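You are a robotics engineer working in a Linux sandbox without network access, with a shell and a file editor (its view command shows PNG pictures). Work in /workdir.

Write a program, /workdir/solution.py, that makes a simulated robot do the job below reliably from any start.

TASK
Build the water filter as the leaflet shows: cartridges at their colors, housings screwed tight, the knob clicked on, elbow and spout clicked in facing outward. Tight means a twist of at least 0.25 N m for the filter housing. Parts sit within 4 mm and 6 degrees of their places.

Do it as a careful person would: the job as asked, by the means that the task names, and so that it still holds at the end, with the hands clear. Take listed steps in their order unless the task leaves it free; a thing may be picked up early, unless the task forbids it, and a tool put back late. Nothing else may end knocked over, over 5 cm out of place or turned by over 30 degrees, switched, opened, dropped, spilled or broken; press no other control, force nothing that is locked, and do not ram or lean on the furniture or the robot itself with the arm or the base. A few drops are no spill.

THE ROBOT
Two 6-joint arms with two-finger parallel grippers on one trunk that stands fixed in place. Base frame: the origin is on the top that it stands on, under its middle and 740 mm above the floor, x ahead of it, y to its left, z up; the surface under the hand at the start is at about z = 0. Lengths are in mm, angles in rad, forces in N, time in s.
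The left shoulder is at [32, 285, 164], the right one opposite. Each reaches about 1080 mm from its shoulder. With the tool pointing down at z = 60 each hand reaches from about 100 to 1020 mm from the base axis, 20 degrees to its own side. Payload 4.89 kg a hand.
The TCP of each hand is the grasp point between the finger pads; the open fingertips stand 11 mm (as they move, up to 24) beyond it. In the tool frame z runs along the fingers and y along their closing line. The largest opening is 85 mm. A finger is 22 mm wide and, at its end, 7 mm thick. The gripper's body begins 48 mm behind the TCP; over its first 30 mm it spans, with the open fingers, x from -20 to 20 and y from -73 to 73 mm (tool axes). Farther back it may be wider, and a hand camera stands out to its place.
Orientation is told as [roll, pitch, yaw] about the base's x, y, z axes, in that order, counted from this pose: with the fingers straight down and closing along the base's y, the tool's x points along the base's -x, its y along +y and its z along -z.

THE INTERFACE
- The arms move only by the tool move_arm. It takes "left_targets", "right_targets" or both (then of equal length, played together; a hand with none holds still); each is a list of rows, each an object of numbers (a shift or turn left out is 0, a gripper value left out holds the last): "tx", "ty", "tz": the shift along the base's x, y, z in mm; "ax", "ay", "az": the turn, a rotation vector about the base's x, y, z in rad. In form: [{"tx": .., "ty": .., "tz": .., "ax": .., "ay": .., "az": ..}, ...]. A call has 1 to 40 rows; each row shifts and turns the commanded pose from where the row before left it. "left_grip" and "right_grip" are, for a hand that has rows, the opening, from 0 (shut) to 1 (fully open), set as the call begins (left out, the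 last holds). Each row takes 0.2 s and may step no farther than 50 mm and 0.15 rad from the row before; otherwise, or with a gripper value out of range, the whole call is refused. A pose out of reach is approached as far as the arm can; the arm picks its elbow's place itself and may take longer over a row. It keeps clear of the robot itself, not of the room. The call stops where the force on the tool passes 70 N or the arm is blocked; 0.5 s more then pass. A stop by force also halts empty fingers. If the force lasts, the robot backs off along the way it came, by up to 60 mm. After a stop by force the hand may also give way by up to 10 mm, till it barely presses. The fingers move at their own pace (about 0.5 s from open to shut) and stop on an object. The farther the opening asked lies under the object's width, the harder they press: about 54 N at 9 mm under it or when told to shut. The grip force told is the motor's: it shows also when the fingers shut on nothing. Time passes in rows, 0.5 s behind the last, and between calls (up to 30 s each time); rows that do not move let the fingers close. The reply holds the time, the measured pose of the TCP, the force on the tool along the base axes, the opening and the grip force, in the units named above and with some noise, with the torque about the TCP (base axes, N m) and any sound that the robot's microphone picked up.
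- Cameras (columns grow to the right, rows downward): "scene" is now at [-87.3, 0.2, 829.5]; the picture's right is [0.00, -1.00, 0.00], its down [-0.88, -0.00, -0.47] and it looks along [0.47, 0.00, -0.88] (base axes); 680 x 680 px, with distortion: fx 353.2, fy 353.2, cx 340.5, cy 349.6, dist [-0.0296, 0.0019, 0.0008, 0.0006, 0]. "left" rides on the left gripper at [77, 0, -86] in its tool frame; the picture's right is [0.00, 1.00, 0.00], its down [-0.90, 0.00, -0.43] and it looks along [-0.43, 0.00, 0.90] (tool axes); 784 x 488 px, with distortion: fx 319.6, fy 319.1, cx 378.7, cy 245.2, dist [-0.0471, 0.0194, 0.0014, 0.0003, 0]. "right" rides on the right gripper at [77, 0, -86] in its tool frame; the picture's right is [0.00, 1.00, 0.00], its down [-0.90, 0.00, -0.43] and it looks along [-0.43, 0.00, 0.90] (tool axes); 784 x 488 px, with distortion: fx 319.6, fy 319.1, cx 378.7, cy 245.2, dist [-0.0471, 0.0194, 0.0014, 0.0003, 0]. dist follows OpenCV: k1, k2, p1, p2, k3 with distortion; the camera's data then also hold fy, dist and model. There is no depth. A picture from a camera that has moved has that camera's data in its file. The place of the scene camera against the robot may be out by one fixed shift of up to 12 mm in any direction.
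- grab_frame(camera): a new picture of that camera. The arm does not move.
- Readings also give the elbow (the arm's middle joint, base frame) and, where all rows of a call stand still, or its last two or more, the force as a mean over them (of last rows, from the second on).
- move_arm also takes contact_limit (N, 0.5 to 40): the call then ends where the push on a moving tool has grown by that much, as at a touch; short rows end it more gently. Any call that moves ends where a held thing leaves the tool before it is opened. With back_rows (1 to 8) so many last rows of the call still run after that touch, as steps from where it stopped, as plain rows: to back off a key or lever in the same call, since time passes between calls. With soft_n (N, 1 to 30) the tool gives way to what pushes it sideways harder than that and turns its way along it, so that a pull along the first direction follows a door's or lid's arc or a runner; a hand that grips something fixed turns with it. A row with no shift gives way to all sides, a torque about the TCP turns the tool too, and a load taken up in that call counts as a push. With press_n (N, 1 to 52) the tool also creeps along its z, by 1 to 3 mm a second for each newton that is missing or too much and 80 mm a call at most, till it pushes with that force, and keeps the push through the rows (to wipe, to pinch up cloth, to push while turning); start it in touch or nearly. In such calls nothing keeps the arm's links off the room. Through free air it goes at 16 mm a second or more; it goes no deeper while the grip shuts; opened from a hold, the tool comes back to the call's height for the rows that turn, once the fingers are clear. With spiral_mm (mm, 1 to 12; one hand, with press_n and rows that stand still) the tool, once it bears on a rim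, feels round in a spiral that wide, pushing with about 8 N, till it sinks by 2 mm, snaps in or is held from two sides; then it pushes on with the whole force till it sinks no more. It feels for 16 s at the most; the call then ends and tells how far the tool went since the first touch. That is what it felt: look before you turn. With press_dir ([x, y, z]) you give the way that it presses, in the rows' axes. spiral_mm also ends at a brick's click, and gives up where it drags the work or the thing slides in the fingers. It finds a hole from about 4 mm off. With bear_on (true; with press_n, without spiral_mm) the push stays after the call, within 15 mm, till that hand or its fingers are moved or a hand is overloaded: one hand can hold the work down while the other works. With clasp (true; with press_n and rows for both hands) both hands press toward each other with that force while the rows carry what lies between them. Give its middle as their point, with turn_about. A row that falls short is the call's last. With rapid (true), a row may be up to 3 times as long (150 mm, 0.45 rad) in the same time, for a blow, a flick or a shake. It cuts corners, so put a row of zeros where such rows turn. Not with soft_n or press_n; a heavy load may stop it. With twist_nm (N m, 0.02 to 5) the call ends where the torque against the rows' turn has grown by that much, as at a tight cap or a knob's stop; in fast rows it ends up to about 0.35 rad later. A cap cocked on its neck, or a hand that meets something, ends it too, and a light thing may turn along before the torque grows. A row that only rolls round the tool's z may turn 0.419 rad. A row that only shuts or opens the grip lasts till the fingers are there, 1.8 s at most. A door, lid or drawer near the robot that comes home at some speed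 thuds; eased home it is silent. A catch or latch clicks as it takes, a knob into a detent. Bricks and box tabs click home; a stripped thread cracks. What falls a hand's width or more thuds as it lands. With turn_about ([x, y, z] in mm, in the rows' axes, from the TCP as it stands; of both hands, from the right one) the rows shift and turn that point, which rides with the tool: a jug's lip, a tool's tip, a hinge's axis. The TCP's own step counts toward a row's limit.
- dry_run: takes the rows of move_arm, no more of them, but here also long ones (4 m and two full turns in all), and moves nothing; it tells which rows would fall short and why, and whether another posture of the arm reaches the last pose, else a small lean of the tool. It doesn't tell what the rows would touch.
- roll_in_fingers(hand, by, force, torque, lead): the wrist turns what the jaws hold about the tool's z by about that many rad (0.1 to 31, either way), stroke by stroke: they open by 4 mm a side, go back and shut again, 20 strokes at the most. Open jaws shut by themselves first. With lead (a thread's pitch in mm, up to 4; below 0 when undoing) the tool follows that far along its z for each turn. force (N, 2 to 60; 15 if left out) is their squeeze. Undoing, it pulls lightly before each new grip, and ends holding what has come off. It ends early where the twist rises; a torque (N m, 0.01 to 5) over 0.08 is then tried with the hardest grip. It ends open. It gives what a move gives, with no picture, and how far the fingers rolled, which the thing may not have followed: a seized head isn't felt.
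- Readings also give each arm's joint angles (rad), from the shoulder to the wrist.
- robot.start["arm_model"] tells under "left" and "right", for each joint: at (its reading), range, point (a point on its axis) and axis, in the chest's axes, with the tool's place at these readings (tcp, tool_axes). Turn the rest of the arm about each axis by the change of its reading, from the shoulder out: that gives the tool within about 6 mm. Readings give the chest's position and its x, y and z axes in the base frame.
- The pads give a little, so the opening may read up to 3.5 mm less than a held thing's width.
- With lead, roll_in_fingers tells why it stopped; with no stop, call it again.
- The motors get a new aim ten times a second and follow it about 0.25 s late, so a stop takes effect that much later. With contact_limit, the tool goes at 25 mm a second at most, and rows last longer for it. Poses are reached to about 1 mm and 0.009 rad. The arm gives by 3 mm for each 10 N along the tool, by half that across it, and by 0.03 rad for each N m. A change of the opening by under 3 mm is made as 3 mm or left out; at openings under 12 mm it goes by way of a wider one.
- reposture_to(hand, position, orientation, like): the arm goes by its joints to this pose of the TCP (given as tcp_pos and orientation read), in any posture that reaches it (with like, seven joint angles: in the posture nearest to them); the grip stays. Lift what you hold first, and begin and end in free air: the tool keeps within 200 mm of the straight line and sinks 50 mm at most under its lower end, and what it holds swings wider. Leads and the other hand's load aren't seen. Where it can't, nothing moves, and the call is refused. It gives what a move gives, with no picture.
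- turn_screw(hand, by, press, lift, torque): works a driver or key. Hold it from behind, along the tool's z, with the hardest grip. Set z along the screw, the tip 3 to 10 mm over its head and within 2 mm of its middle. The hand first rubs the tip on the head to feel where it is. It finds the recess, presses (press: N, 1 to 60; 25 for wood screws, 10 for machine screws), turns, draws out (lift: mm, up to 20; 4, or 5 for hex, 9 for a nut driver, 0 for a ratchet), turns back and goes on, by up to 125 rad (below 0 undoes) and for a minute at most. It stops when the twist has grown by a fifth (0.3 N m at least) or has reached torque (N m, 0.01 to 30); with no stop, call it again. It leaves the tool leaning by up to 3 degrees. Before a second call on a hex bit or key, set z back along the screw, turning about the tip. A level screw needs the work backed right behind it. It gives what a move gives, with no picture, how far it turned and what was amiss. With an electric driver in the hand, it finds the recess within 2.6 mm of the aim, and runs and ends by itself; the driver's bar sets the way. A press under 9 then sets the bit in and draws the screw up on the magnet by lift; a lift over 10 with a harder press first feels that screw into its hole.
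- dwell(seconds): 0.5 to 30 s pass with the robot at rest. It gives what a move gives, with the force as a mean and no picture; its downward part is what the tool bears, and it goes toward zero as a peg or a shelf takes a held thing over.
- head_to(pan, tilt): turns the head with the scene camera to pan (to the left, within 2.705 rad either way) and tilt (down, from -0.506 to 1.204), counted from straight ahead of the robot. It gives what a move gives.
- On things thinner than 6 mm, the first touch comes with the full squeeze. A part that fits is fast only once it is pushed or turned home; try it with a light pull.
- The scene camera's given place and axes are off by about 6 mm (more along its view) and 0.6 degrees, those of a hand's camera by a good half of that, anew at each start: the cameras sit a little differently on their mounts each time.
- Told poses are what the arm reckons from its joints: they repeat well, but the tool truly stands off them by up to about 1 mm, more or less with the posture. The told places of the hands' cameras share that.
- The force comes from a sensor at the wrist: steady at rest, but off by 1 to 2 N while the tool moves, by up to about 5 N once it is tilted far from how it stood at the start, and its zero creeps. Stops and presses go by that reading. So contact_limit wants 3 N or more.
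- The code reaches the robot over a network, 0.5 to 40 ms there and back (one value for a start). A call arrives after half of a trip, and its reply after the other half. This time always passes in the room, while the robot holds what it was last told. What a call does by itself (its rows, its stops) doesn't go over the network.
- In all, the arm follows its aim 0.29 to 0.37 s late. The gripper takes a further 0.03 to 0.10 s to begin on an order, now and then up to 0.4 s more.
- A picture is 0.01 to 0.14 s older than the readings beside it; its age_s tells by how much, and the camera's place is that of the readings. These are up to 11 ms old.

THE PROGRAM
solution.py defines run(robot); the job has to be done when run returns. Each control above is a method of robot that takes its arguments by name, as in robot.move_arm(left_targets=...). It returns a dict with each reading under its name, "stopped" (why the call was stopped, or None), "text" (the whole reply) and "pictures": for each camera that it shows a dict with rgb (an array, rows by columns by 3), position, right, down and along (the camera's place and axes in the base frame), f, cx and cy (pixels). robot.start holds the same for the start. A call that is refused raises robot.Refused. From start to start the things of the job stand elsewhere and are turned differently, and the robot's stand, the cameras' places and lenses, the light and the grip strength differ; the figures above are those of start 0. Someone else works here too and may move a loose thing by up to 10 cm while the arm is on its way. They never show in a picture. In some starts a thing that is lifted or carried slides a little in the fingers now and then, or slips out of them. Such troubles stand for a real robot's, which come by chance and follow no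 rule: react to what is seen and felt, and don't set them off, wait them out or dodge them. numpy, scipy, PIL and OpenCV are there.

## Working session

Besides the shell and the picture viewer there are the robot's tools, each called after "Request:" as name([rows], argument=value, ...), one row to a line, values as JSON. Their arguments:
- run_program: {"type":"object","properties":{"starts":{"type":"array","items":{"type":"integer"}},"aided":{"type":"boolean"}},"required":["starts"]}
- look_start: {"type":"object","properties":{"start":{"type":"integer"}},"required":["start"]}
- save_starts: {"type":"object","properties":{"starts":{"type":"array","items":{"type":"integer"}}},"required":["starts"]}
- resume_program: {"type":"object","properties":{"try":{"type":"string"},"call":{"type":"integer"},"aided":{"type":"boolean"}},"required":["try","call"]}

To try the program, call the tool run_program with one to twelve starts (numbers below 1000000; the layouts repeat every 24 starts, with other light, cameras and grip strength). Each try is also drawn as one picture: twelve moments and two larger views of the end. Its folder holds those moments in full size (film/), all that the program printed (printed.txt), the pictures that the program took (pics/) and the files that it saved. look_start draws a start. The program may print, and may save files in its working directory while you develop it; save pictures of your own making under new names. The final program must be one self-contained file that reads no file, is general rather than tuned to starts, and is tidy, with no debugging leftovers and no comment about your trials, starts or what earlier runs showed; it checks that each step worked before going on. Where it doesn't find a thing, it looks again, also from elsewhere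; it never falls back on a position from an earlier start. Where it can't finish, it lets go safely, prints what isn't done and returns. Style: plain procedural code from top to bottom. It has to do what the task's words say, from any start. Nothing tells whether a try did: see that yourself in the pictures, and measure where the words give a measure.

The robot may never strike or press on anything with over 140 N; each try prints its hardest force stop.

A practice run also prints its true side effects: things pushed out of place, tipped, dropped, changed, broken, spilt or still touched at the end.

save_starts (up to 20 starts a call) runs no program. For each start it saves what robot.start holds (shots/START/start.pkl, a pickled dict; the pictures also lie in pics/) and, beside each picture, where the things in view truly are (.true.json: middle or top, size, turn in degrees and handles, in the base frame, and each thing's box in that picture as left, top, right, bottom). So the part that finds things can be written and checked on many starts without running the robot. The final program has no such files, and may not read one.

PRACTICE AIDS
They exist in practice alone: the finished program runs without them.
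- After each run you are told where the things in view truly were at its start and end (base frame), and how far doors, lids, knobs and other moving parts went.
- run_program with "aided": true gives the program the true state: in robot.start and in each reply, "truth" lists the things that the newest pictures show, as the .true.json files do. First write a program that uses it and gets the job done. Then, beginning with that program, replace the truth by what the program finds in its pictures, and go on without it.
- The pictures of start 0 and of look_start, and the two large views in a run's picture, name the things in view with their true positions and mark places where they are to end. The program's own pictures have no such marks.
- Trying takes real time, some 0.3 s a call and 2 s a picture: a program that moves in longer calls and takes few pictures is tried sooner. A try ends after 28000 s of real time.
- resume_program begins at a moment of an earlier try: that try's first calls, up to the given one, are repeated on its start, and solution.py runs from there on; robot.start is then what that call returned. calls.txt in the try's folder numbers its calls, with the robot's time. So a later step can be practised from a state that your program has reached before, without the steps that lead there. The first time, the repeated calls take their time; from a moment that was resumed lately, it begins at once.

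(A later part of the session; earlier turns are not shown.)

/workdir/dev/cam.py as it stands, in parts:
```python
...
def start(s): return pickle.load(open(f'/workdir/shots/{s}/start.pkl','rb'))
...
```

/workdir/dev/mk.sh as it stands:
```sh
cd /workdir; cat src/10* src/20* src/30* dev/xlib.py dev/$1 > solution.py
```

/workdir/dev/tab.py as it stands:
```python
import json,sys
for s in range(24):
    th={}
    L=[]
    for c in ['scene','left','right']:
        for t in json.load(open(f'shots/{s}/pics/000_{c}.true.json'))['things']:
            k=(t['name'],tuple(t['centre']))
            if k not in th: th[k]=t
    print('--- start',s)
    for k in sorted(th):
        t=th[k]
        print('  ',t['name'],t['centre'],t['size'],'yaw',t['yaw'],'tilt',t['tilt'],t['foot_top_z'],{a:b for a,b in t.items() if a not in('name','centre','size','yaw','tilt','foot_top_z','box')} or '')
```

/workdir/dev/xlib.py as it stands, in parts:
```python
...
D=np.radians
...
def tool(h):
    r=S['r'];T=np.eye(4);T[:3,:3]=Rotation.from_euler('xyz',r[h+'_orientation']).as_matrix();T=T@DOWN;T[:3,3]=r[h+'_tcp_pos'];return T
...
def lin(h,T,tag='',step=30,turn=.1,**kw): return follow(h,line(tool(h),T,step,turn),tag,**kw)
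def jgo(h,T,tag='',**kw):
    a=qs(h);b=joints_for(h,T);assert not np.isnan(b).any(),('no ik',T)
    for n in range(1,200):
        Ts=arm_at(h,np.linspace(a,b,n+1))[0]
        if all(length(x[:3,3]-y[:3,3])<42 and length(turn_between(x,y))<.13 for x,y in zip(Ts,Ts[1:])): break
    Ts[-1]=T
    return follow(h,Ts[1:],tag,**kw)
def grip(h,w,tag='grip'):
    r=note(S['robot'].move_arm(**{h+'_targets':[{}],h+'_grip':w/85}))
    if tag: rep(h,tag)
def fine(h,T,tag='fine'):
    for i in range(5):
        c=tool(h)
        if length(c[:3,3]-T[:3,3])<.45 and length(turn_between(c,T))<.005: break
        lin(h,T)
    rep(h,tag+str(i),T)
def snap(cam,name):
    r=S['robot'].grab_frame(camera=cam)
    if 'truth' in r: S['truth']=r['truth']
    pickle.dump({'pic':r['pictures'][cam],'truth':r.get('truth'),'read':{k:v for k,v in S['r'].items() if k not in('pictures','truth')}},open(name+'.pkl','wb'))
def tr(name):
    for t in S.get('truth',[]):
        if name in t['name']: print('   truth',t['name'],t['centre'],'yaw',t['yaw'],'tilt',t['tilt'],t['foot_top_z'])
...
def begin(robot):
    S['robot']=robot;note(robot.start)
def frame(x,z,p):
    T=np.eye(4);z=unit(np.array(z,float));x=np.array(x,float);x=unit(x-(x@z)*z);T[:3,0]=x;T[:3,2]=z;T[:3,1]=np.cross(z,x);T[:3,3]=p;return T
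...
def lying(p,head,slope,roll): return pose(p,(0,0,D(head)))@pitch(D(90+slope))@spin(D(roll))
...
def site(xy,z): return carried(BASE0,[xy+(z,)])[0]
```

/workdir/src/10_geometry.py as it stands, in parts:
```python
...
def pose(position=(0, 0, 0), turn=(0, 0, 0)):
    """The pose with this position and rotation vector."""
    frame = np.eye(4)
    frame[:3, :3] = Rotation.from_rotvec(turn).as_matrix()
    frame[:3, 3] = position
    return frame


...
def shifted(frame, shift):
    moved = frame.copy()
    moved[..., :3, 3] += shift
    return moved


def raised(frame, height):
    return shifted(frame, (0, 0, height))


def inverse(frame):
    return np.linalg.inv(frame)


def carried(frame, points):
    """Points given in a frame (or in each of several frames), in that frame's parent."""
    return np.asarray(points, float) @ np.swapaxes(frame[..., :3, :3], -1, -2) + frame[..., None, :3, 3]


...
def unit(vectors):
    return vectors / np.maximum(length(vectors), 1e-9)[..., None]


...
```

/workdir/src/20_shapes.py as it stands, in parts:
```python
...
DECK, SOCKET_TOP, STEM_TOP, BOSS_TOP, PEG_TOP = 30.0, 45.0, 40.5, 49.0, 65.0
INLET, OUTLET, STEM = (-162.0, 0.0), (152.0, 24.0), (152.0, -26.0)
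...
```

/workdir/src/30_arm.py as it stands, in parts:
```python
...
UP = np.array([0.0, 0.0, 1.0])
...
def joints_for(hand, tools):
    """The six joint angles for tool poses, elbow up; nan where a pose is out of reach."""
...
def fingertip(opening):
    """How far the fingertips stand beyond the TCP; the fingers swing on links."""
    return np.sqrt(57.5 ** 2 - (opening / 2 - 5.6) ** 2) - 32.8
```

View /workdir/start0/pics/000_scene.png

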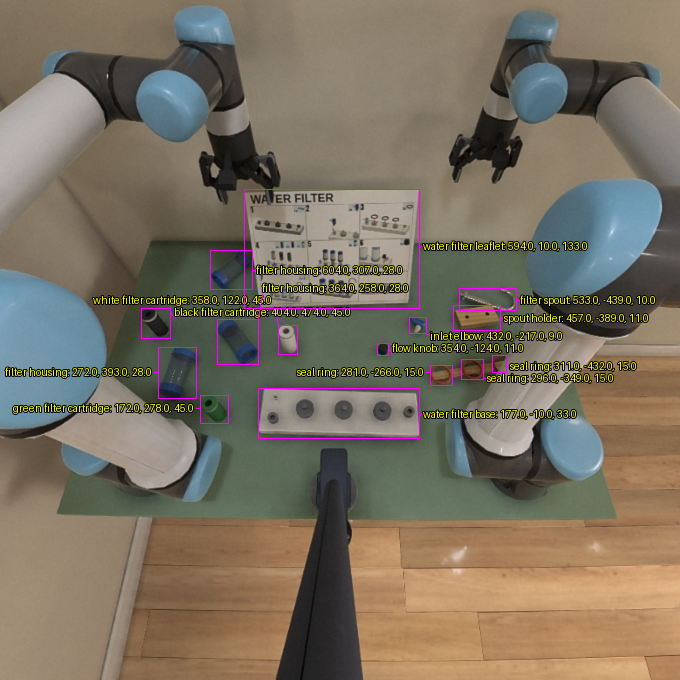

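```bash
cd /workdir; cat dev/fit0.py; python dev/tab.py | head -150; ls view dev
```

```text
import sys; sys.path.insert(0,'/workdir/dev')
from cam import *
from scipy.spatial.transform import Rotation as Rot
from scipy.optimize import least_squares
np.set_printoptions(precision=2, suppress=True, linewidth=160)
def turned(prof,at=(0,0,0),axis=(0,0,1),bore=0,rims=None,n=32):
    s,r=np.array(prof,float).T
    return dict(s=s,r=r,at=np.array(at,float),axis=np.array(axis,float)/np.linalg.norm(axis),bore=bore,rims=range(len(s)) if rims is None else rims,n=n)
def block(lo,hi): return dict(lo=np.array(lo,float),hi=np.array(hi,float))
def inside(model,P,m=0.3):
    o=np.zeros(P.shape[:-1],bool)
    for k in model:
        if 'lo' in k: o|=((P>k['lo']+m)&(P<k['hi']-m)).all(-1)
        else:
            d=P-k['at'];s=d@k['axis'];r=np.sqrt(np.maximum((d*d).sum(-1)-s*s,0))
            o|=(s>k['s'][0]+m)&(s<k['s'][-1]-m)&(r<np.interp(s,k['s'],k['r'])-m)&(r>=k['bore']+m*(k['bore']>0))
    return o
def outline(model,eye):
    P=[];T=[]
    for k in model:
        if 'lo' in k:
            for ax in range(3):
                b,c=(ax+1)%3,(ax+2)%3
                for i in 0,1:
                    for j in 0,1:
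                        n=[40,14,3][ax];p=np.zeros((n,3))
                        p[:,ax]=k['lo'][ax]+(k['hi'][ax]-k['lo'][ax])*(np.arange(n)+1)/(n+1)
                        p[:,b]=(k['lo'],k['hi'])[i][b];p[:,c]=(k['lo'],k['hi'])[j][c]
                        P.append(p);T.append(np.tile(np.eye(3)[ax],(n,1)))
            continue
        a=k['axis'];w=eye-k['at'];h=w@a;u=w-h*a;d=np.linalg.norm(u);u=u/d;v=np.cross(a,u)
        t=(np.arange(k['n'])+.5)*2*np.pi/k['n']
        rad=np.cos(t)[:,None]*u+np.sin(t)[:,None]*v
        rims=[(k['s'][i],k['r'][i]) for i in k['rims']]+([(k['s'][0],k['bore']),(k['s'][-1],k['bore'])] if k['bore'] else [])
        for s,r in rims: P.append(k['at']+s*a+r*rad);T.append(np.cross(a,rad))
        for i in range(len(k['s'])-1):
            s0,s1,r0,r1=k['s'][i],k['s'][i+1],k['r'][i],k['r'][i+1]
            if abs(r1-r0)>.9: continue
            c=np.clip((r0+(r1-r0)*(h-s0)/(s1-s0))/d,-1,1)
            for sg in -1,1:
                e=c*u+sg*np.sqrt(1-c*c)*v;f=(np.arange(6)[:,None]+1)/7
                A=k['at']+s0*a+r0*e;B=k['at']+s1*a+r1*e
                P.append(A+f*(B-A));T.append(np.tile((B-A)/np.linalg.norm(B-A),(6,1)))
    return np.vstack(P),np.vstack(T)
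STEPS=np.r_[np.arange(.6,12,.8),np.arange(12,130,2.5)]
def visible(model,P,eye):
    d=eye-P;d/=np.linalg.norm(d,axis=1)[:,None]
    return ~inside(model,P[:,None]+STEPS[:,None]*d[:,None]).any(1)
def shifted(p,c):
    A=np.array([p['right'],p['down'],p['along']]).T
    U,_,V=np.linalg.svd(A);A=U@V
    B=A@Rot.from_rotvec(np.array(c[3:])/200).as_matrix()
    return dict(p,position=p['position']+A@np.array(c[:3]),right=B[:,0],down=B[:,1],along=B[:,2])
def search(img,q,n,L):
    t=np.stack([-n[:,1],n[:,0]],1);o=np.arange(-L-1,L+1.01,.5)
    g=q[:,None,None]+o[None,:,None,None]*n[:,None,None]+np.array([-1.5,0,1.5])[None,None,:,None]*t[:,None,None]
    g=g.reshape(len(q),-1,2).astype(np.float32)
    v=cv2.remap(img,g[...,0],g[...,1],cv2.INTER_LINEAR).reshape(len(q),len(o),3,3).mean(2)
    e=np.linalg.norm(v[:,2:]-v[:,:-2],axis=2);o=o[1:-1]
    pk=(e[:,1:-1]>=e[:,:-2])&(e[:,1:-1]>=e[:,2:])
    i=np.argmax(pk*e[:,1:-1]*np.exp(-.5*(o[1:-1]/L)**2),1)+1;r=np.arange(len(q))
    a,b,c=e[r,i-1],e[r,i],e[r,i+1]
    return o[i]+.25*(a-c)/np.minimum(a-2*b+c,-1e-6),b*pk[r,i-1]
def fmask(p):
    m=np.zeros(p['rgb'].shape[:2],np.uint8)
    cv2.fillPoly(m,[np.array([[0,460],[90,375],[160,375],[250,285],[285,285],[285,340],[252,420],[270,440],[500,440],[520,420],[480,340],[480,285],[520,285],[610,375],[690,375],[784,460],[784,488],[0,488]])],1)
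    return m
def bundle(pics,make,pose,x,prior,Ls=(10,6,4,3,2,2),draw=None,cam0=None):
    # x: dict of parameters; prior: dict of sigmas (free ones)
    x=dict(x);x0=dict(x);keys=list(prior)
    imgs=[cv2.GaussianBlur(p['rgb'].astype(np.float32),(0,0),.7) for p in pics]
    def geo(x,p):
        k=p.get('k');p=shifted(p,[x['c%d'%i]+x.get('d%s_%d'%(k,i),0) for i in range(6)]);R,t=pose(x);eye=(p['position']-t)@R
        m=make(x);P,T=outline(m,eye);return p,R,t,eye,m,P,T
    for L in Ls:
        obs=[]
        for p0,img in zip(pics,imgs):
            p,R,t,eye,m,P,T=geo(x,p0);W=P@R.T+t
            q=project(p,W);d=project(p,W+.1*T@R.T)-q;n=np.stack([-d[:,1],d[:,0]],1);n/=np.linalg.norm(n,axis=1)[:,None]+1e-12
            ok=visible(m,P,eye)&(q[:,0]>6)&(q[:,0]<778)&(q[:,1]>6)&(q[:,1]<482)&((W-p['position'])@p['along']>30)
            ok[ok]=fmask(p)[q[ok,1].astype(int),q[ok,0].astype(int)]==0
            i=np.where(ok)[0]
            o,e=search(img,q[i],n[i],L)
            obs.append((i,q[i]+o[:,None]*n[i],n[i],np.clip((e-2)/20,0,1)))
        def res(v):
            y=dict(x,**dict(zip(keys,v)));out=[]
            for p0,(i,q,n,w) in zip(pics,obs):
                p,R,t,eye,m,P,T=geo(y,p0)
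                r=((project(p,P[i]@R.T+t)-q)*n).sum(1);s=max(.4,L/5)
                out.append(w*np.sign(r)*np.sqrt(np.log1p((r/s)**2)))
            return np.concatenate(out+[[(y[k]-x0[k])/prior[k] for k in keys]])
        s=least_squares(res,[x[k] for k in keys],max_nfev=8,x_scale=1.0,diff_step=None)
        x.update(zip(keys,s.x))
    print({k:round(float(x[k]),2) for k in keys},'cost',s.cost/len(s.fun))
    if draw:
        ims=[]
        for p0,(i,q,n,w) in zip(pics,obs):
            p,R,t,eye,m,P,T=geo(x,p0);u=project(p,P[i]@R.T+t);r=((u-q)*n).sum(1)
            im=cv2.resize(p['rgb'][:,:,::-1],None,fx=3,fy=3,interpolation=cv2.INTER_CUBIC)
            for a,b,c in zip(u,r,w): cv2.circle(im,tuple(((a*3+1)*16).astype(int).tolist()),20,(255,0,0) if c<.2 else (0,255,0) if abs(b)<.5 else (0,0,255),-1,cv2.LINE_AA,4)
            ims.append((im,u*3))
        return x,ims
    return x
def rz(a): return Rot.from_rotvec([0,0,a]).as_matrix()
def LD(run,n): return pickle.load(open(f'/workdir/runs/{run}/{n}.pkl','rb'))['pic']
--- start 0
   black filter cartridge [404.0, 474.0, 45.0] [37.0, 37.0, 90.0] yaw -133.0 tilt 0 [0.0, 90.0] 
   filter housing [272.0, 393.0, 28.0] [56.0, 56.0, 114.0] yaw 173.0 tilt 91 [-1.0, 56.0] 
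   filter housing [364.0, 258.0, 28.0] [56.0, 56.0, 114.0] yaw 39.0 tilt 91 [-1.0, 56.0] 
   filter housing [604.0, 307.0, 28.0] [56.0, 56.0, 114.0] yaw -35.0 tilt 91 [-1.0, 56.0] 
   filter spout [533.0, -439.0, 10.0] [84.0, 28.0, 161.0] yaw -20.0 tilt 95 [-12.0, 33.0] 
   flow knob [354.0, -124.0, 11.0] [27.0, 27.0, 22.0] yaw -126.0 tilt 0 [0.0, 22.0] 
   green filter cartridge [172.0, 278.0, 45.0] [37.0, 37.0, 90.0] yaw 60.0 tilt 0 [0.0, 90.0] 
   inlet elbow [432.0, -217.0, 9.0] [40.0, 22.0, 45.0] yaw -32.0 tilt 90 [-5.0, 24.0] 
   seal ring [281.0, -266.0, 15.0] [54.0, 54.0, 5.0] yaw -80.0 tilt 0 [12.0, 17.0] 
   seal ring [296.0, -349.0, 15.0] [54.0, 54.0, 5.0] yaw -80.0 tilt 0 [12.0, 17.0] 
   seal ring [311.0, -432.0, 15.0] [54.0, 54.0, 5.0] yaw -80.0 tilt 0 [12.0, 17.0] 
   spout holder [457.0, -389.0, 11.0] [110.0, 52.0, 22.0] yaw -79.0 tilt 0 [0.0, 22.0] 
   water filter base [177.0, -10.0, 33.0] [370.0, 104.0, 65.0] yaw 89.0 tilt 0 [0.0, 65.0] 
   water filter leaflet [594.0, 10.0, 133.0] [420.0, 193.0, 265.0] yaw -87.0 tilt 0 [0.0, 265.0] 
   white filter cartridge [358.0, 122.0, 45.0] [37.0, 37.0, 90.0] yaw 51.0 tilt 0 [0.0, 90.0] 
--- start 1
   black filter cartridge [272.0, 388.0, 45.0] [37.0, 37.0, 90.0] yaw 56.0 tilt 0 [0.0, 90.0] 
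   filter housing [265.0, 307.0, 57.0] [56.0, 56.0, 114.0] yaw -88.0 tilt 0 [0.0, 114.0] 
   filter housing [348.0, 190.0, 28.0] [56.0, 56.0, 114.0] yaw 34.0 tilt 91 [-1.0, 56.0] 
   filter housing [475.0, 203.0, 28.0] [56.0, 56.0, 114.0] yaw 163.0 tilt 91 [-1.0, 56.0] 
   filter spout [509.0, -489.0, 10.0] [84.0, 28.0, 161.0] yaw 28.0 tilt 95 [-12.0, 33.0] 
   flow knob [421.0, -146.0, 11.0] [27.0, 27.0, 22.0] yaw -156.0 tilt 0 [0.0, 22.0] 
   green filter cartridge [180.0, 257.0, 45.0] [37.0, 37.0, 90.0] yaw 106.0 tilt 0 [0.0, 90.0] 
   inlet elbow [521.0, -333.0, 9.0] [40.0, 22.0, 45.0] yaw -36.0 tilt 90 [-5.0, 24.0] 
   seal rest [361.0, -429.0, 6.0] [220.0, 22.0, 12.0] yaw -103.0 tilt 0 [0.0, 12.0] 
   seal ring [342.0, -511.0, 15.0] [54.0, 54.0, 5.0] yaw -103.0 tilt 0 [12.0, 17.0] 
   seal ring [361.0, -429.0, 15.0] [54.0, 54.0, 5.0] yaw -103.0 tilt 0 [12.0, 17.0] 
   seal ring [380.0, -346.0, 15.0] [54.0, 54.0, 5.0] yaw -103.0 tilt 0 [12.0, 17.0] 
   spout holder [488.0, -405.0, 11.0] [110.0, 52.0, 22.0] yaw -59.0 tilt 0 [0.0, 22.0] 
   water filter base [225.0, -66.0, 33.0] [370.0, 104.0, 65.0] yaw -51.0 tilt 0 [0.0, 65.0] 
   water filter leaflet [616.0, -99.0, 133.0] [420.0, 193.0, 265.0] yaw -88.0 tilt 0 [0.0, 265.0] 
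   white filter cartridge [252.0, 150.0, 45.0] [37.0, 37.0, 90.0] yaw 98.0 tilt 0 [0.0, 90.0] 
--- start 2
   filter housing [344.0, 357.0, 57.0] [56.0, 56.0, 114.0] yaw -63.0 tilt 0 [0.0, 114.0] 
   filter housing [476.0, 509.0, 28.0] [56.0, 56.0, 114.0] yaw 177.0 tilt 91 [-1.0, 56.0] 
   filter housing [479.0, 339.0, 28.0] [56.0, 56.0, 114.0] yaw -11.0 tilt 91 [-1.0, 56.0] 
   filter spout [432.0, -405.0, 10.0] [84.0, 28.0, 161.0] yaw -46.0 tilt 95 [-12.0, 33.0] 
   flow knob [341.0, -228.0, 11.0] [27.0, 27.0, 22.0] yaw 8.0 tilt 0 [0.0, 22.0] 
   green filter cartridge [297.0, 487.0, 45.0] [37.0, 37.0, 90.0] yaw 95.0 tilt 0 [0.0, 90.0] 
   inlet elbow [430.0, -142.0, 9.0] [40.0, 22.0, 45.0] yaw 87.0 tilt 90 [-5.0, 24.0] 
   seal ring [178.0, -195.0, 15.0] [54.0, 54.0, 5.0] yaw -67.0 tilt 0 [12.0, 17.0] 
   seal ring [211.0, -273.0, 15.0] [54.0, 54.0, 5.0] yaw -67.0 tilt 0 [12.0, 17.0] 
   seal ring [244.0, -350.0, 15.0] [54.0, 54.0, 5.0] yaw -67.0 tilt 0 [12.0, 17.0] 
   spout holder [447.0, -245.0, 11.0] [110.0, 52.0, 22.0] yaw -90.0 tilt 0 [0.0, 22.0] 
   water filter base [316.0, 82.0, 33.0] [370.0, 104.0, 65.0] yaw -48.0 tilt 0 [0.0, 65.0] 
   water filter leaflet [627.0, 50.0, 133.0] [420.0, 193.0, 265.0] yaw -94.0 tilt 0 [0.0, 265.0] 
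--- start 3
   black filter cartridge [192.0, 443.0, 45.0] [37.0, 37.0, 90.0] yaw -20.0 tilt 0 [0.0, 90.0] 
   filter housing [374.0, 264.0, 28.0] [56.0, 56.0, 114.0] yaw -54.0 tilt 91 [-1.0, 56.0] 
   filter housing [446.0, 92.0, 28.0] [56.0, 56.0, 114.0] yaw -64.0 tilt 91 [-8.0, 63.0] 
   filter housing [488.0, 393.0, 28.0] [56.0, 56.0, 114.0] yaw 79.0 tilt 91 [-1.0, 56.0] 
   filter spout [396.0, -334.0, 10.0] [84.0, 28.0, 161.0] yaw 4.0 tilt 95 [-12.0, 33.0] 
   flow knob [330.0, -304.0, 11.0] [27.0, 27.0, 22.0] yaw -8.0 tilt 0 [0.0, 22.0] 
   green filter cartridge [249.0, 273.0, 45.0] [37.0, 37.0, 90.0] yaw 140.0 tilt 0 [0.0, 90.0] 
   inlet elbow [391.0, -194.0, 9.0] [40.0, 22.0, 45.0] yaw 168.0 tilt 90 [-5.0, 24.0] 
   seal ring [227.0, -312.0, 15.0] [54.0, 54.0, 5.0] yaw -109.0 tilt 0 [12.0, 17.0] 
   seal ring [255.0, -232.0, 15.0] [54.0, 54.0, 5.0] yaw -109.0 tilt 0 [12.0, 17.0] 
   spout holder [432.0, -288.0, 11.0] [110.0, 52.0, 22.0] yaw -70.0 tilt 0 [0.0, 22.0] 
   water filter base [310.0, -39.0, 33.0] [370.0, 104.0, 65.0] yaw -13.0 tilt 0 [0.0, 65.0] 
   water filter leaflet [627.0, -35.0, 133.0] [420.0, 193.0, 265.0] yaw -89.0 tilt 0 [0.0, 265.0] 
   white filter cartridge [350.0, 123.0, 45.0] [37.0, 37.0, 90.0] yaw 75.0 tilt 0 [0.0, 90.0] 
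--- start 4
   black filter cartridge [207.0, 352.0, 45.0] [37.0, 37.0, 90.0] yaw 124.0 tilt 0 [0.0, 90.0] 
   filter housing [387.0, 423.0, 28.0] [56.0, 56.0, 114.0] yaw 45.0 tilt 91 [-1.0, 56.0] 
   filter housing [418.0, 239.0, 28.0] [56.0, 56.0, 114.0] yaw 116.0 tilt 91 [-1.0, 56.0] 
   filter housing [562.0, 332.0, 28.0] [56.0, 56.0, 114.0] yaw 36.0 tilt 91 [-1.0, 56.0] 
   filter spout [585.0, -439.0, 10.0] [84.0, 28.0, 161.0] yaw 87.0 tilt 95 [-12.0, 33.0] 
   flow knob [310.0, -345.0, 11.0] [27.0, 27.0, 22.0] yaw -13.0 tilt 0 [0.0, 22.0] 
   green filter cartridge [185.0, 259.0, 45.0] [37.0, 37.0, 90.0] yaw 57.0 tilt 0 [0.0, 90.0] 
   inlet elbow [342.0, -250.0, 9.0] [40.0, 22.0, 45.0] yaw 54.0 tilt 90 [-5.0, 24.0] 
   seal ring [190.0, -253.0, 15.0] [54.0, 54.0, 5.0] yaw -87.0 tilt 0 [12.0, 17.0] 
   seal ring [194.0, -337.0, 15.0] [54.0, 54.0, 5.0] yaw -87.0 tilt 0 [12.0, 17.0] 
   spout holder [447.0, -345.0, 11.0] [110.0, 52.0, 22.0] yaw -90.0 tilt 0 [0.0, 22.0] 
   water filter base [318.0, -22.0, 33.0] [370.0, 104.0, 65.0] yaw 46.0 tilt 0 [0.0, 65.0] 
   water filter leaflet [635.0, -31.0, 133.0] [420.0, 193.0, 265.0] yaw -92.0 tilt 0 [0.0, 265.0] 
   white filter cartridge [150.0, 189.0, 45.0] [37.0, 37.0, 90.0] yaw -122.0 tilt 0 [0.0, 90.0] 
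--- start 5
   black filter cartridge [248.0, 626.0, 45.0] [37.0, 37.0, 90.0] yaw -155.0 tilt 0 [0.0, 90.0] 
   filter housing [360.0, 338.0, 57.0] [56.0, 56.0, 114.0] yaw -63.0 tilt 0 [0.0, 114.0] 
   filter housing [471.0, 468.0, 28.0] [56.0, 56.0, 114.0] yaw -5.0 tilt 91 [-1.0, 56.0] 
   filter housing [512.0, 375.0, 28.0] [56.0, 56.0, 114.0] yaw -1.0 tilt 91 [-1.0, 56.0] 
   filter spout [598.0, -242.0, 10.0] [84.0, 28.0, 161.0] yaw 48.0 tilt 95 [-12.0, 33.0] 
   flow knob [294.0, -102.0, 11.0] [27.0, 27.0, 22.0] yaw -180.0 tilt 0 [0.0, 22.0] 
   green filter cartridge [263.0, 506.0, 45.0] [37.0, 37.0, 90.0] yaw -148.0 tilt 0 [0.0, 90.0] 
   inlet elbow [425.0, -94.0, 9.0] [40.0, 22.0, 45.0] yaw -91.0 tilt 90 [-5.0, 24.0] 
   seal rest [194.0, -169.0, 6.0] [220.0, 22.0, 12.0] yaw -62.0 tilt 0 [0.0, 12.0] 
   seal ring [154.0, -95.0, 15.0] [54.0, 54.0, 5.0] yaw -62.0 tilt 0 [12.0, 17.0] 
   seal ring [194.0, -169.0, 15.0] [54.0, 54.0, 5.0] yaw -62.0 tilt 0 [12.0, 17.0] 
   seal ring [233.0, -244.0, 15.0] [54.0, 54.0, 5.0] yaw -62.0 tilt 0 [12.0, 17.0] 
   spout holder [447.0, -245.0, 11.0] [110.0, 52.0, 22.0] yaw -90.0 tilt 0 [0.0, 22.0] 
   water filter base [230.0, 174.0, 33.0] [370.0, 104.0, 65.0] yaw -15.0 tilt 0 [0.0, 65.0] 
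   water filter leaflet [636.0, 103.0, 133.0] [420.0, 193.0, 265.0] yaw -89.0 tilt 0 [0.0, 265.0] 
--- start 6
   black filter cartridge [137.0, 150.0, 45.0] [37.0, 37.0, 90.0] yaw -10.0 tilt 0 [0.0, 90.0] 
   filter housing [335.0, 36.0, 28.0] [56.0, 56.0, 114.0] yaw 43.0 tilt 91 [-1.0, 56.0] 
   filter housing [372.0, 158.0, 28.0] [56.0, 56.0, 114.0] yaw -173.0 tilt 91 [-1.0, 56.0] 
   filter housing [521.0, 144.0, 28.0] [56.0, 56.0, 114.0] yaw -18.0 tilt 91 [-1.0, 56.0] 
   filter spout [444.0, -587.0, 10.0] [84.0, 28.0, 161.0] yaw -132.0 tilt 95 [-12.0, 33.0] 
   flow knob [358.0, -414.0, 11.0] [27.0, 27.0, 22.0] yaw -63.0 tilt 0 [0.0, 22.0] 
   green filter cartridge [264.0, 217.0, 45.0] [37.0, 37.0, 90.0] yaw -151.0 tilt 0 [0.0, 90.0] 
   inlet elbow [642.0, -412.0, 9.0] [40.0, 22.0, 45.0] yaw 114.0 tilt 90 [-5.0, 24.0] 
   seal rest [281.0, -461.0, 6.0] [220.0, 22.0, 12.0] yaw -92.0 tilt 0 [0.0, 12.0] 
   seal ring [278.0, -545.0, 15.0] [54.0, 54.0, 5.0] yaw -92.0 tilt 0 [12.0, 17.0] 
   seal ring [281.0, -461.0, 15.0] [54.0, 54.0, 5.0] yaw -92.0 tilt 0 [12.0, 17.0] 
   seal ring [285.0, -377.0, 15.0] [54.0, 54.0, 5.0] yaw -92.0 tilt 0 [12.0, 17.0] 
   spout holder [447.0, -445.0, 11.0] [110.0, 52.0, 22.0] yaw -90.0 tilt 0 [0.0, 22.0] 
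   water filter base [253.0, -201.0, 33.0] [370.0, 104.0, 65.0] yaw -14.0 tilt 0 [0.0, 65.0] 
   water filter leaflet [587.0, -130.0, 133.0] [420.0, 193.0, 265.0] yaw -90.0 tilt 0 [0.0, 265.0] 
   white filter cartridge [212.0, 80.0, 45.0] [37.0, 37.0, 90.0] yaw -36.0 tilt 0 [0.0, 90.0] 
--- start 7
   black filter cartridge [119.0, 194.0, 45.0] [37.0, 37.0, 90.0] yaw -172.0 tilt 0 [0.0, 90.0] 
   filter housing [320.0, 113.0, 28.0] [56.0, 56.0, 114.0] yaw 34.0 tilt 91 [-1.0, 56.0] 
   filter housing [357.0, 242.0, 28.0] [56.0, 56.0, 114.0] yaw -133.0 tilt 91 [-1.0, 56.0] 
   filter housing [452.0, 95.0, 28.0] [56.0, 56.0, 114.0] yaw -70.0 tilt 91 [-1.0, 56.0] 
   filter spout [603.0, -487.0, 10.0] [84.0, 28.0, 161.0] yaw -26.0 tilt 95 [-12.0, 33.0] 
   flow knob [453.0, -268.0, 11.0] [27.0, 27.0, 22.0] yaw -66.0 tilt 0 [0.0, 22.0] 
   green filter cartridge [237.0, 213.0, 45.0] [37.0, 37.0, 90.0] yaw 14.0 tilt 0 [0.0, 90.0] 
   inlet elbow [551.0, -365.0, 9.0] [40.0, 22.0, 45.0] yaw 62.0 tilt 90 [-5.0, 24.0] 
   seal ring [275.0, -350.0, 15.0] [54.0, 54.0, 5.0] yaw -96.0 tilt 0 [12.0, 17.0] 
   spout holder [447.0, -445.0, 11.0] [110.0, 52.0, 22.0] yaw -90.0 tilt 0 [0.0, 22.0] 
   water filter base [313.0, -71.0, 33.0] [370.0, 104.0, 65.0] yaw 4.0 tilt 0 [0.0, 65.0] 
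   water filter leaflet [634.0, -91.0, 133.0] [420.0, 193.0, 265.0] yaw -89.0 tilt 0 [0.0, 265.0] 
   white filter cartridge [177.0, 60.0, 45.0] [37.0, 37.0, 90.0] yaw -118.0 tilt 0 [0.0, 90.0] 
--- start 8
   black filter cartridge [200.0, 422.0, 45.0] [37.0, 37.0, 90.0] yaw 157.0 tilt 0 [0.0, 90.0] 
   filter housing [434.0, 244.0, 28.0] [56.0, 56.0, 114.0] yaw -130.0 tilt 91 [-8.0, 64.0] 
   filter housing [479.0, 379.0, 28.0] [56.0, 56.0, 114.0] yaw 122.0 tilt 91 [-1.0, 56.0] 
   filter housing [548.0, 264.0, 28.0] [56.0, 56.0, 114.0] yaw -64.0 tilt 91 [-8.0, 63.0] 
   filter spout [582.0, -399.0, 10.0] [84.0, 28.0, 161.0] yaw -58.0 tilt 95 [-12.0, 33.0] 
   flow knob [332.0, -258.0, 11.0] [27.0, 27.0, 22.0] yaw -162.0 tilt 0 [0.0, 22.0] 
   green filter cartridge [315.0, 337.0, 45.0] [37.0, 37.0, 90.0] yaw 85.0 tilt 0 [0.0, 90.0] 
   inlet elbow [454.0, -238.0, 9.0] [40.0, 22.0, 45.0] yaw -15.0 tilt 90 [-5.0, 24.0] 
   spout holder [447.0, -345.0, 11.0] [110.0, 52.0, 22.0] yaw -90.0 tilt 0 [0.0, 22.0] 
   water filter base [276.0, -30.0, 33.0] [370.0, 104.0, 65.0] yaw -141.0 tilt 0 [0.0, 65.0] 
   water filter leaflet [621.0, -23.0, 133.0] [420.0, 193.0, 265.0] yaw -91.0 tilt 0 [0.0, 265.0] 
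   white filter cartridge [215.0, 268.0, 45.0] [37.0, 37.0, 90.0] yaw -78.0 tilt 0 [0.0, 90.0] 
--- start 9
   black filter cartridge [332.0, 447.0, 45.0] [37.0, 37.0, 90.0] yaw 112.0 tilt 0 [0.0, 90.0] 
   filter housing [346.0, 375.0, 57.0] [56.0, 56.0, 114.0] yaw -87.0 tilt 0 [0.0, 114.0] 
   filter housing [455.0, 218.0, 28.0] [56.0, 56.0, 114.0] yaw 165.0 tilt 91 [-1.0, 56.0] 
   filter housing [468.0, 374.0, 28.0] [56.0, 56.0, 114.0] yaw -30.0 tilt 91 [-1.0, 56.0] 
   filter spout [402.0, -453.0, 10.0] [84.0, 28.0, 161.0] yaw -77.0 tilt 95 [-12.0, 33.0] 
   flow knob [396.0, -181.0, 11.0] [27.0, 27.0, 22.0] yaw 65.0 tilt 0 [0.0, 22.0] 
   green filter cartridge [250.0, 423.0, 45.0] [37.0, 37.0, 90.0] yaw -23.0 tilt 0 [0.0, 90.0] 
   inlet elbow [500.0, -320.0, 9.0] [40.0, 22.0, 45.0] yaw 35.0 tilt 90 [-5.0, 24.0] 
   seal ring [221.0, -376.0, 15.0] [54.0, 54.0, 5.0] yaw -107.0 tilt 0 [12.0, 17.0] 
   seal ring [245.0, -295.0, 15.0] [54.0, 54.0, 5.0] yaw -107.0 tilt 0 [12.0, 17.0] 
   seal ring [269.0, -214.0, 15.0] [54.0, 54.0, 5.0] yaw -107.0 tilt 0 [12.0, 17.0] 
   spout holder [386.0, -356.0, 11.0] [110.0, 52.0, 22.0] yaw -76.0 tilt 0 [0.0, 22.0] 
dev:
basefit.pkl
cam.py
fit0.py
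mk.sh
mont.py
t1.py
t2.py
t3.py
t4.py
t5.py
t6.py
t7.py
tab.py
x1.py
x2.py
x3.py
xlib.py

view:
a.png
all0.png
all1.png
all2.png
all3.png
b.png
c.pngTraceback (most recent call last):
  File "/workdir/dev/tab.py", line 12, in <module>
    print('  ',t['name'],t['centre'],t['size'],'yaw',t['yaw'],'tilt',t['tilt'],t['foot_top_z'],{a:b for a,b in t.items() if a not in('name','centre','size','yaw','tilt','foot_top_z','box')} or '')
    ~~~~~^^^^^^^^^^^^^^^^^^^^^^^^^^^^^^^^^^^^^^^^^^^^^^^^^^^^^^^^^^^^^^^^^^^^^^^^^^^^^^^^^^^^^^^^^^^^^^^^^^^^^^^^^^^^^^^^^^^^^^^^^^^^^^^^^^^^^^^^^^^^^^^^^^^^^^^^^^^^^^^^^^^^^^^^^^^^^^^^^^^^^^^^^^^
BrokenPipeError: [Errno 32] Broken pipe
```

```bash
cd /workdir; cat >> dev/xlib.py <<'EOF'
def tiltgrasp(P,zc,alpha,w,low=1.5,back=0.0,xoff=0.0):
    """tool pose for a lying part P: leaning alpha deg from vertical toward the part's top; lowest pad corner at height low under axis height zc"""
    a=P[:3,2].copy();a[2]=0;a=unit(a)
    z=-np.cos(D(alpha))*UP-np.sin(D(alpha))*a
    T=frame(UP,z,(0,0,0))
    c=carried(P,[(xoff,0,zc)])[0];c[2]=low
    T[:3,3]=c+11*T[:3,0]-fingertip(w)*z
    return T
def back(T,d): return shifted(T,-d*T[:3,2])
EOF
cat > dev/x3.py <<'EOF'
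def run(robot):
    begin(robot);h='right'
    E=lying((451.3,-202.5,10.7),-122.2,0,-78)
    G=tiltgrasp(E,33,45,40,xoff=9)
    print(G,joints_for(h,G))
    jgo(h,raised(back(G,60),100),'above',grip=60)
    lin(h,back(G,60),'pre');snap(h,'pre')
    lin(h,back(G,10),'near');fine(h,G);snap(h,'at')
    grip(h,30);snap(h,'closed');tr('elbow')
    H=inverse(tool(h))@E
    lin(h,raised(tool(h),120),'lift');snap(h,'lifted');tr('elbow')
    print('H',H.tolist())
    for yaw in range(0,360,30):
        P=pose(site(INLET,SOCKET_TOP+10),(0,0,D(yaw)))
        print(yaw,joints_for(h,P@inverse(H)),(P@inverse(H))[:3,2])
EOF
sh dev/mk.sh x3.py
```

```text
(no output)
```

Request:
run_program(starts=[0], aided=true)

```text
start 0: the program ran to its end; ended at 13 s after 14 calls; force stops 0; side effects: none; picture: runs/006_start0/film.png
truly, at the start (base frame, mm): water filter base middle [177.0, -10.0, 33.0], turned 89.0 degrees; seal ring middle [281.0, -266.0, 15.0], turned -80.0 degrees; white filter cartridge middle [358.0, 122.0, 45.0], turned 51.0 degrees; seal ring middle [296.0, -349.0, 15.0], turned -80.0 degrees; black filter cartridge middle [404.0, 474.0, 45.0], turned -133.0 degrees; seal ring middle [311.0, -432.0, 15.0], turned -80.0 degrees; green filter cartridge middle [172.0, 278.0, 45.0], turned 60.0 degrees; filter housing middle [364.0, 258.0, 28.0], turned 39.0 degrees; filter housing middle [272.0, 393.0, 28.0], turned 173.0 degrees; filter housing middle [604.0, 307.0, 28.0], turned -35.0 degrees; inlet elbow middle [432.0, -217.0, 9.0], turned -32.0 degrees; flow knob middle [354.0, -124.0, 11.0], turned -126.0 degrees; filter spout middle [533.0, -439.0, 10.0], turned -20.0 degrees; water filter leaflet middle [594.0, 10.0, 133.0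], turned -87.0 degrees; spout holder middle [457.0, -389.0, 11.0], turned -79.0 degrees
truly, at the end (base frame, mm): water filter base middle [177.0, -10.0, 33.0], turned 89.0 degrees; seal ring middle [281.0, -266.0, 15.0], turned -80.0 degrees; white filter cartridge middle [358.0, 122.0, 45.0], turned 51.0 degrees; seal ring middle [296.0, -349.0, 15.0], turned -80.0 degrees; black filter cartridge middle [404.0, 474.0, 45.0], turned -133.0 degrees; seal ring middle [311.0, -432.0, 15.0], turned -80.0 degrees; green filter cartridge middle [172.0, 278.0, 45.0], turned 60.0 degrees; filter housing middle [364.0, 258.0, 28.0], turned 39.0 degrees; filter housing middle [272.0, 393.0, 28.0], turned 173.0 degrees; filter housing middle [604.0, 307.0, 28.0], turned -35.0 degrees; inlet elbow middle [432.0, -217.0, 9.0], turned -32.0 degrees; flow knob middle [354.0, -124.0, 11.0], turned -126.0 degrees; filter spout middle [533.0, -439.0, 10.0], turned -20.0 degrees; spout holder middle [457.0, -389.0, 11.0], turned -79.0 degrees; seal rest middle [296.0, -349.0, 6.0], turned -80.0 degrees; water filter leaflet middle [594.0, 10.0, 133.0], turned -87.0 degrees
0.6  -232.83]
 [   0.71    0.     -0.71   25.45]
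 [   0.      0.      0.      1.  ]] [nan nan nan nan nan nan]
above t 4.3 [ 399.5 -269.   167.6] ('err', array([ 0.31, -0.26, -0.27]), array([-0.02,  0.01,  0.22])) F [-0.8, -0.8, 2.6] M [-0.18, 0.07, 0.0] w 60.4 0.1  
pre t 5.5 [ 398.8 -269.4  104.2] ('err', array([-0.39, -0.66, 36.33]), array([ 0.14,  0.05, -0.18])) F [-1.6, -1.0, 2.8] M [-0.17, -0.01, -0.05] w 60.4 0.0  ["right hand out of reach, approached as far as the arm can: row 3 (row 3: the arm would meet the robot's body; short by 11.0 mm and 0.0 rad)"]
near t 6.4 [ 398.9 -268.5  102.9] ('err', array([-19.13, -29.68,  70.38]), array([ 0.07,  0.15, -0.14])) F [-1.5, -0.8, 2.3] M [-0.14, -0.01, -0.07] w 60.4 0.1  ["right hand out of reach, approached as far as the arm can: row 1 (row 1: the arm would meet the robot's body; short by 26.0 mm and 0.0 rad)"]
fine4 t 10.6 [ 398.9 -268.5  102.9] ('err', array([-22.89, -35.67,  77.45]), array([ 0.07,  0.15, -0.14])) F [-1.3, -0.9, 2.5] M [-0.15, 0.02, -0.04] w 60.4 0.1  ["right hand out of reach, approached as far as the arm can: row 1 (row 1: the arm would meet the robot's body; short by 29.0 mm and 0.0 rad)"]
grip t 11.8 [ 398.9 -268.5  102.9]  F [-1.4, -1.0, 2.3] M [-0.13, 0.01, -0.04] w 30.4 0.1  
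   truth inlet elbow [432.0, -217.0, 9.0] yaw -32.0 tilt 90 [-5.0, 24.0]
lift t 13.3 [ 398.8 -268.5  223.4] ('err', array([-0.1,  0. ,  0.5]), array([-0.04, -0.07, -0.08])) F [-1.0, -1.3, 1.8] M [-0.06, 0.01, 0.0] w 30.4 0.0  
   truth inlet elbow [432.0, -217.0, 9.0] yaw -32.0 tilt 90 [-5.0, 24.0]
H [[-0.15056053502518857, -0.6906134464686889, -0.7073786771239066, -5.877349885147638], [-0.9775526183428158, 0.21067798266804114, 0.0023803340162411877, 9.232105020192932], [0.1473852220001493, 0.6918582623453762, -0.7068307726467508, 124.4300003826396], [0.0, 0.0, 0.0, 1.0]]
0 [nan nan nan nan nan nan] [ 0.15  0.69 -0.71]
30 [-0.71 -0.8   2.59  1.08  1.2  -2.74] [-0.22  0.67 -0.71]
60 [-0.18 -0.28  2.38  1.39  1.19 -2.73] [-0.53  0.47 -0.71]
90 [ 0.17 -0.    2.14  1.39  1.3  -2.86] [-0.69  0.15 -0.71]
120 [nan nan nan nan nan nan] [-0.67 -0.22 -0.71]
150 [nan nan nan nan nan nan] [-0.47 -0.53 -0.71]
180 [1.01 0.25 1.85 1.35 1.82 2.89] [-0.15 -0.69 -0.71]
210 [1.25 0.16 1.97 1.46 2.   2.66] [ 0.22 -0.67 -0.71]
240 [1.46 0.   2.19 1.67 2.18 2.37] [ 0.53 -0.47 -0.71]
270 [nan nan nan nan nan nan] [ 0.69 -0.15 -0.71]
300 [nan nan nan nan nan nan] [ 0.67  0.22 -0.71]
330 [nan nan nan nan nan nan] [ 0.47  0.53 -0.71]
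```

```bash
cd /workdir; cat > dev/t8.py <<'EOF'
import sys;sys.path.insert(0,'/workdir');sys.path.insert(0,'/workdir/dev')
from solution import *
import cam
s=cam.start(0)
for j in s['arm_model']['right']['joints'] if 'joints' in s['arm_model']['right'] else s['arm_model']['right']: print(j)
E=lying((451.3,-202.5,10.7),-122.2,0,-78)
for b in range(-10,50,5):
    G=tiltgrasp(E,33,b,40,xoff=9) if b>0 else None
    if G is not None: print(b,joints_for('right',G),joints_for('right',back(G,50)),joints_for('left',G))
EOF
python dev/t8.py; cat dev/x2.py | head -60
```

```text
at
range
point
axis
slides
tcp
tool_axes
5 [0.13 0.14 2.4  2.6  1.5  2.27] [0.13 0.   2.36 2.42 1.5  2.26] [ 0.89  0.78  1.32  2.07  1.65 -1.24]
10 [0.09 0.12 2.46 2.69 1.43 2.23] [ 0.07 -0.04  2.42  2.49  1.43  2.21] [ 0.92  0.8   1.28  2.01  1.73 -1.21]
15 [0.03 0.11 2.51 2.77 1.35 2.18] [ 0.   -0.07  2.49  2.56  1.35  2.15] [ 0.95  0.83  1.23  1.95  1.81 -1.17]
20 [-0.02  0.11  2.57  2.86  1.27  2.14] [-0.07 -0.1   2.55  2.62  1.26  2.09] [ 0.97  0.86  1.17  1.88  1.89 -1.14]
25 [-0.08  0.12  2.62  2.95  1.19  2.09] [-0.15 -0.12  2.61  2.68  1.17  2.02] [ 1.    0.89  1.11  1.81  1.96 -1.1 ]
30 [-0.15  0.14  2.67  3.04  1.1   2.04] [-0.23 -0.13  2.67  2.73  1.08  1.94] [ 1.02  0.93  1.05  1.73  2.04 -1.05]
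35 [-0.22  0.18  2.72  3.13  1.    1.98] [-0.32 -0.13  2.73  2.76  0.98  1.86] [ 1.04  0.97  0.99  1.64  2.1  -1.  ]
40 [-0.29  0.24  2.76  3.22  0.9   1.92] [nan nan nan nan nan nan] [ 1.07  1.02  0.92  1.55  2.17 -0.95]
45 [nan nan nan nan nan nan] [nan nan nan nan nan nan] [ 1.08  1.07  0.84  1.44  2.23 -0.89]
def run(robot):
    note(robot.start)
    D=np.radians
    go(robot,'left',[450,450,340])
    go(robot,'right',[350,-200,300])
    k=0
    for tgt,dist,yaw,pitch in [([177,-10,40],280,0,10),([177,-60,40],230,90,25),([177,-110,40],170,90,35),([177,-100,40],170,0,25),([177,-140,45],150,-60,30),
        ([177,-10,40],250,170,30),([177,-10,45],170,170,60),([177,110,45],160,150,45),([177,130,45],150,130,20),([177,-130,45],160,160,62)]:
        look(robot,'right',tgt,dist,D(yaw),D(pitch),'b%d'%k) if abs(yaw-(S.get('y',0)))<120 else (go(robot,'right',[300,-80,250],rz(D(60))@R0),look(robot,'right',tgt,dist,D(yaw),D(pitch),'b%d'%k))
        S['y']=yaw;k+=1
    go(robot,'right',[300,-100,250],rz(D(90))@R0)
    look(robot,'right',[358,122,60],170,D(90),D(45),'cart1')
    go(robot,'right',[330,50,250],rz(D(90))@R0)
    look(robot,'right',[364,258,28],190,D(129),D(10),'hous2')
    go(robot,'right',[330,-100,300],rz(D(90))@R0)
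    # the other hand from the side and the front
    for nm,yaw in (('side',0),('front',-90)):
        for g in (1,0.66,0.3,0):
            go(robot,'left',[380,200,260],rz(D(yaw))@R0,grip=g)
            go(robot,'left')
            if g==1: look(robot,'right',[380,200,340],330,D(90),D(88),nm+'%d'%(g*100))
            else: snap(robot,'right',nm+'%d'%(g*100))
            if yaw==0: snap(robot,'left','own%d'%(g*100))
    look(robot,'right',[0,0,300],500,D(150),D(85),'mast')
    r=robot.dry_run(right_targets=[{'tx':-300,'ty':200},{'tz':-50}]); print(r)
    r=robot.dry_run(right_targets=[{'tx':30,'ty':20},{'tz':-50}]); print(r)
```

```bash
cd /workdir; python -c "
import sys;sys.path.insert(0,'dev')
import cam
s=cam.start(0)
for h in 'left','right': print(s['arm_model'][h]['range'])
"
cat > dev/x3.py <<'EOF'
def run(robot):
    begin(robot);h='right'
    E=lying((451.3,-202.5,10.7),-122.2,0,-78)
    G=tiltgrasp(E,33,25,40,xoff=9)
    print(G,joints_for(h,G))
    jgo(h,raised(back(G,60),100),'above',grip=60)
    lin(h,back(G,60),'pre');snap(h,'pre')
    lin(h,back(G,10),'near');fine(h,G);snap(h,'at')
    grip(h,30);snap(h,'closed');tr('elbow')
    H=inverse(tool(h))@E
    lin(h,raised(tool(h),120),'lift');snap(h,'lifted');tr('elbow')
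    print('H',H.tolist())
    for yaw in range(0,360,15):
        P=pose(site(INLET,SOCKET_TOP+10),(0,0,D(yaw)))
        print(yaw,joints_for(h,P@inverse(H)),(P@inverse(H))[:3,2])
EOF
sh dev/mk.sh x3.py
```

```text
[[-2.96706, 2.96706], [-1.65806, 1.95477], [0.0, 0.0], [0.03491, 2.86234], [-1.15192, 4.76475], [-2.96706, 2.96706], [-3.05433, 3.05433]]
[[-2.96706, 2.96706], [-1.65806, 1.95477], [0.0, 0.0], [0.03491, 2.86234], [-1.15192, 4.76475], [-2.96706, 2.96706], [-3.05433, 3.05433]]
```

Request:
run_program(starts=[0], aided=true)

```text
start 0: the program ran to its end; ended at 11 s after 11 calls; force stops 0; side effects: wf elbow is still touched; picture: runs/007_start0/film.png
truly, at the start (base frame, mm): water filter base middle [177.0, -10.0, 33.0], turned 89.0 degrees; seal ring middle [281.0, -266.0, 15.0], turned -80.0 degrees; white filter cartridge middle [358.0, 122.0, 45.0], turned 51.0 degrees; seal ring middle [296.0, -349.0, 15.0], turned -80.0 degrees; black filter cartridge middle [404.0, 474.0, 45.0], turned -133.0 degrees; seal ring middle [311.0, -432.0, 15.0], turned -80.0 degrees; green filter cartridge middle [172.0, 278.0, 45.0], turned 60.0 degrees; filter housing middle [364.0, 258.0, 28.0], turned 39.0 degrees; filter housing middle [272.0, 393.0, 28.0], turned 173.0 degrees; filter housing middle [604.0, 307.0, 28.0], turned -35.0 degrees; inlet elbow middle [432.0, -217.0, 9.0], turned -32.0 degrees; flow knob middle [354.0, -124.0, 11.0], turned -126.0 degrees; filter spout middle [533.0, -439.0, 10.0], turned -20.0 degrees; water filter leaflet middle [594.0, 10.0, 133.0], turned -87.0 degrees; spout holder middle [457.0, -389.0, 11.0], turned -79.0 degrees
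truly, at the end (base frame, mm): water filter base middle [177.0, -10.0, 33.0], turned 89.0 degrees; seal ring middle [281.0, -266.0, 15.0], turned -80.0 degrees; white filter cartridge middle [358.0, 122.0, 45.0], turned 51.0 degrees; seal ring middle [296.0, -349.0, 15.0], turned -80.0 degrees; black filter cartridge middle [404.0, 474.0, 45.0], turned -133.0 degrees; seal ring middle [311.0, -432.0, 15.0], turned -80.0 degrees; green filter cartridge middle [172.0, 278.0, 45.0], turned 60.0 degrees; filter housing middle [364.0, 258.0, 28.0], turned 39.0 degrees; filter housing middle [272.0, 393.0, 28.0], turned 173.0 degrees; filter housing middle [604.0, 307.0, 28.0], turned -35.0 degrees; inlet elbow middle [432.0, -217.0, 130.0], turned -32.0 degrees; flow knob middle [354.0, -124.0, 11.0], turned -126.0 degrees; filter spout middle [533.0, -439.0, 10.0], turned -20.0 degrees; spout holder middle [457.0, -389.0, 11.0], turned -79.0 degrees; seal rest middle [296.0, -349.0, 6.0], turned -80.0 degrees; water filter leaflet middle [594.0, 10.0, 133.0], turned -87.0 degrees
2,  0.01, -0.07])) F [-0.7, -0.8, 1.5] M [0.0, -0.03, 0.0] w 60.4 0.1  
pre t 5.7 [ 412.5 -247.2   82. ] ('err', array([-0.42, -0.27,  0.75]), array([-0.01,  0.13, -0.08])) F [-1.0, 0.6, 1.2] M [-0.13, -0.08, -0.07] w 60.4 0.0  
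near t 6.8 [ 424.  -228.7   35.7] ('err', array([-0.18,  0.35, -0.24]), array([-0.08,  0.23, -0.05])) F [-1.3, -0.4, 0.1] M [0.02, -0.17, -0.05] w 60.4 0.0  
fine2 t 8.4 [ 426.3 -225.7   26.7] ('err', array([-0.13, -0.22, -0.17]), array([-0.06, -0.27, -0.02])) F [-0.9, -0.5, 2.0] M [-0.07, -0.05, -0.01] w 60.4 0.2  
grip t 9.5 [ 426.4 -225.7   26.6]  F [-1.2, -0.6, 1.5] M [-0.02, -0.12, -0.04] w 40.0 44.8  
   truth inlet elbow [432.0, -217.0, 9.0] yaw -32.0 tilt 90 [-6.0, 24.0]
lift t 11.0 [ 426.5 -225.5  147.2] ('err', array([0.1, 0.2, 0.6]), array([ 0.04,  0.28, -0.11])) F [-0.6, 0.2, 0.7] M [-0.1, -0.04, -0.05] w 40.0 44.8  
   truth inlet elbow [432.0, -217.0, 130.0] yaw -32.0 tilt 90 [115.0, 145.0]
H [[-0.07862159490717123, -0.4168928718215858, -0.9055489927323663, 22.964079828245303], [-0.9790422185363972, 0.20347269992263456, -0.008671488310707902, 8.920363115617306], [0.18786958012829513, 0.8858889285968892, -0.4241530703082011, 28.357329908288513], [0.0, 0.0, 0.0, 1.0]]
0 [nan nan nan nan nan nan] [ 0.19  0.89 -0.42]
15 [nan nan nan nan nan nan] [-0.05  0.9  -0.42]
30 [nan nan nan nan nan nan] [-0.28  0.86 -0.42]
45 [-0.33 -0.19  2.65  1.43  0.98 -2.83] [-0.49  0.76 -0.42]
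60 [-0.13 -0.02  2.51  1.44  1.03 -2.87] [-0.67  0.61 -0.42]
75 [ 0.05  0.1   2.37  1.4   1.11 -2.92] [-0.81  0.41 -0.42]
90 [ 0.2   0.2   2.25  1.35  1.2  -2.97] [-0.89  0.19 -0.42]
105 [nan nan nan nan nan nan] [-0.9  -0.05 -0.42]
120 [nan nan nan nan nan nan] [-0.86 -0.28 -0.42]
135 [nan nan nan nan nan nan] [-0.76 -0.49 -0.42]
150 [nan nan nan nan nan nan] [-0.61 -0.67 -0.42]
165 [nan nan nan nan nan nan] [-0.41 -0.81 -0.42]
180 [0.99 0.39 1.96 1.25 1.91 2.97] [-0.19 -0.89 -0.42]
195 [1.1  0.37 2.01 1.3  2.04 2.89] [ 0.05 -0.9  -0.42]
210 [1.21 0.32 2.08 1.37 2.17 2.81] [ 0.28 -0.86 -0.42]
225 [1.31 0.27 2.18 1.49 2.31 2.69] [ 0.49 -0.76 -0.42]
240 [1.4  0.19 2.31 1.66 2.45 2.54] [ 0.67 -0.61 -0.42]
255 [1.47 0.12 2.47 1.94 2.58 2.3 ] [ 0.81 -0.41 -0.42]
270 [nan nan nan nan nan nan] [ 0.89 -0.19 -0.42]
285 [nan nan nan nan nan nan] [ 0.9   0.05 -0.42]
300 [nan nan nan nan nan nan] [ 0.86  0.28 -0.42]
315 [nan nan nan nan nan nan] [ 0.76  0.49 -0.42]
330 [nan nan nan nan nan nan] [ 0.61  0.67 -0.42]
345 [nan nan nan nan nan nan] [ 0.41  0.81 -0.42]
```

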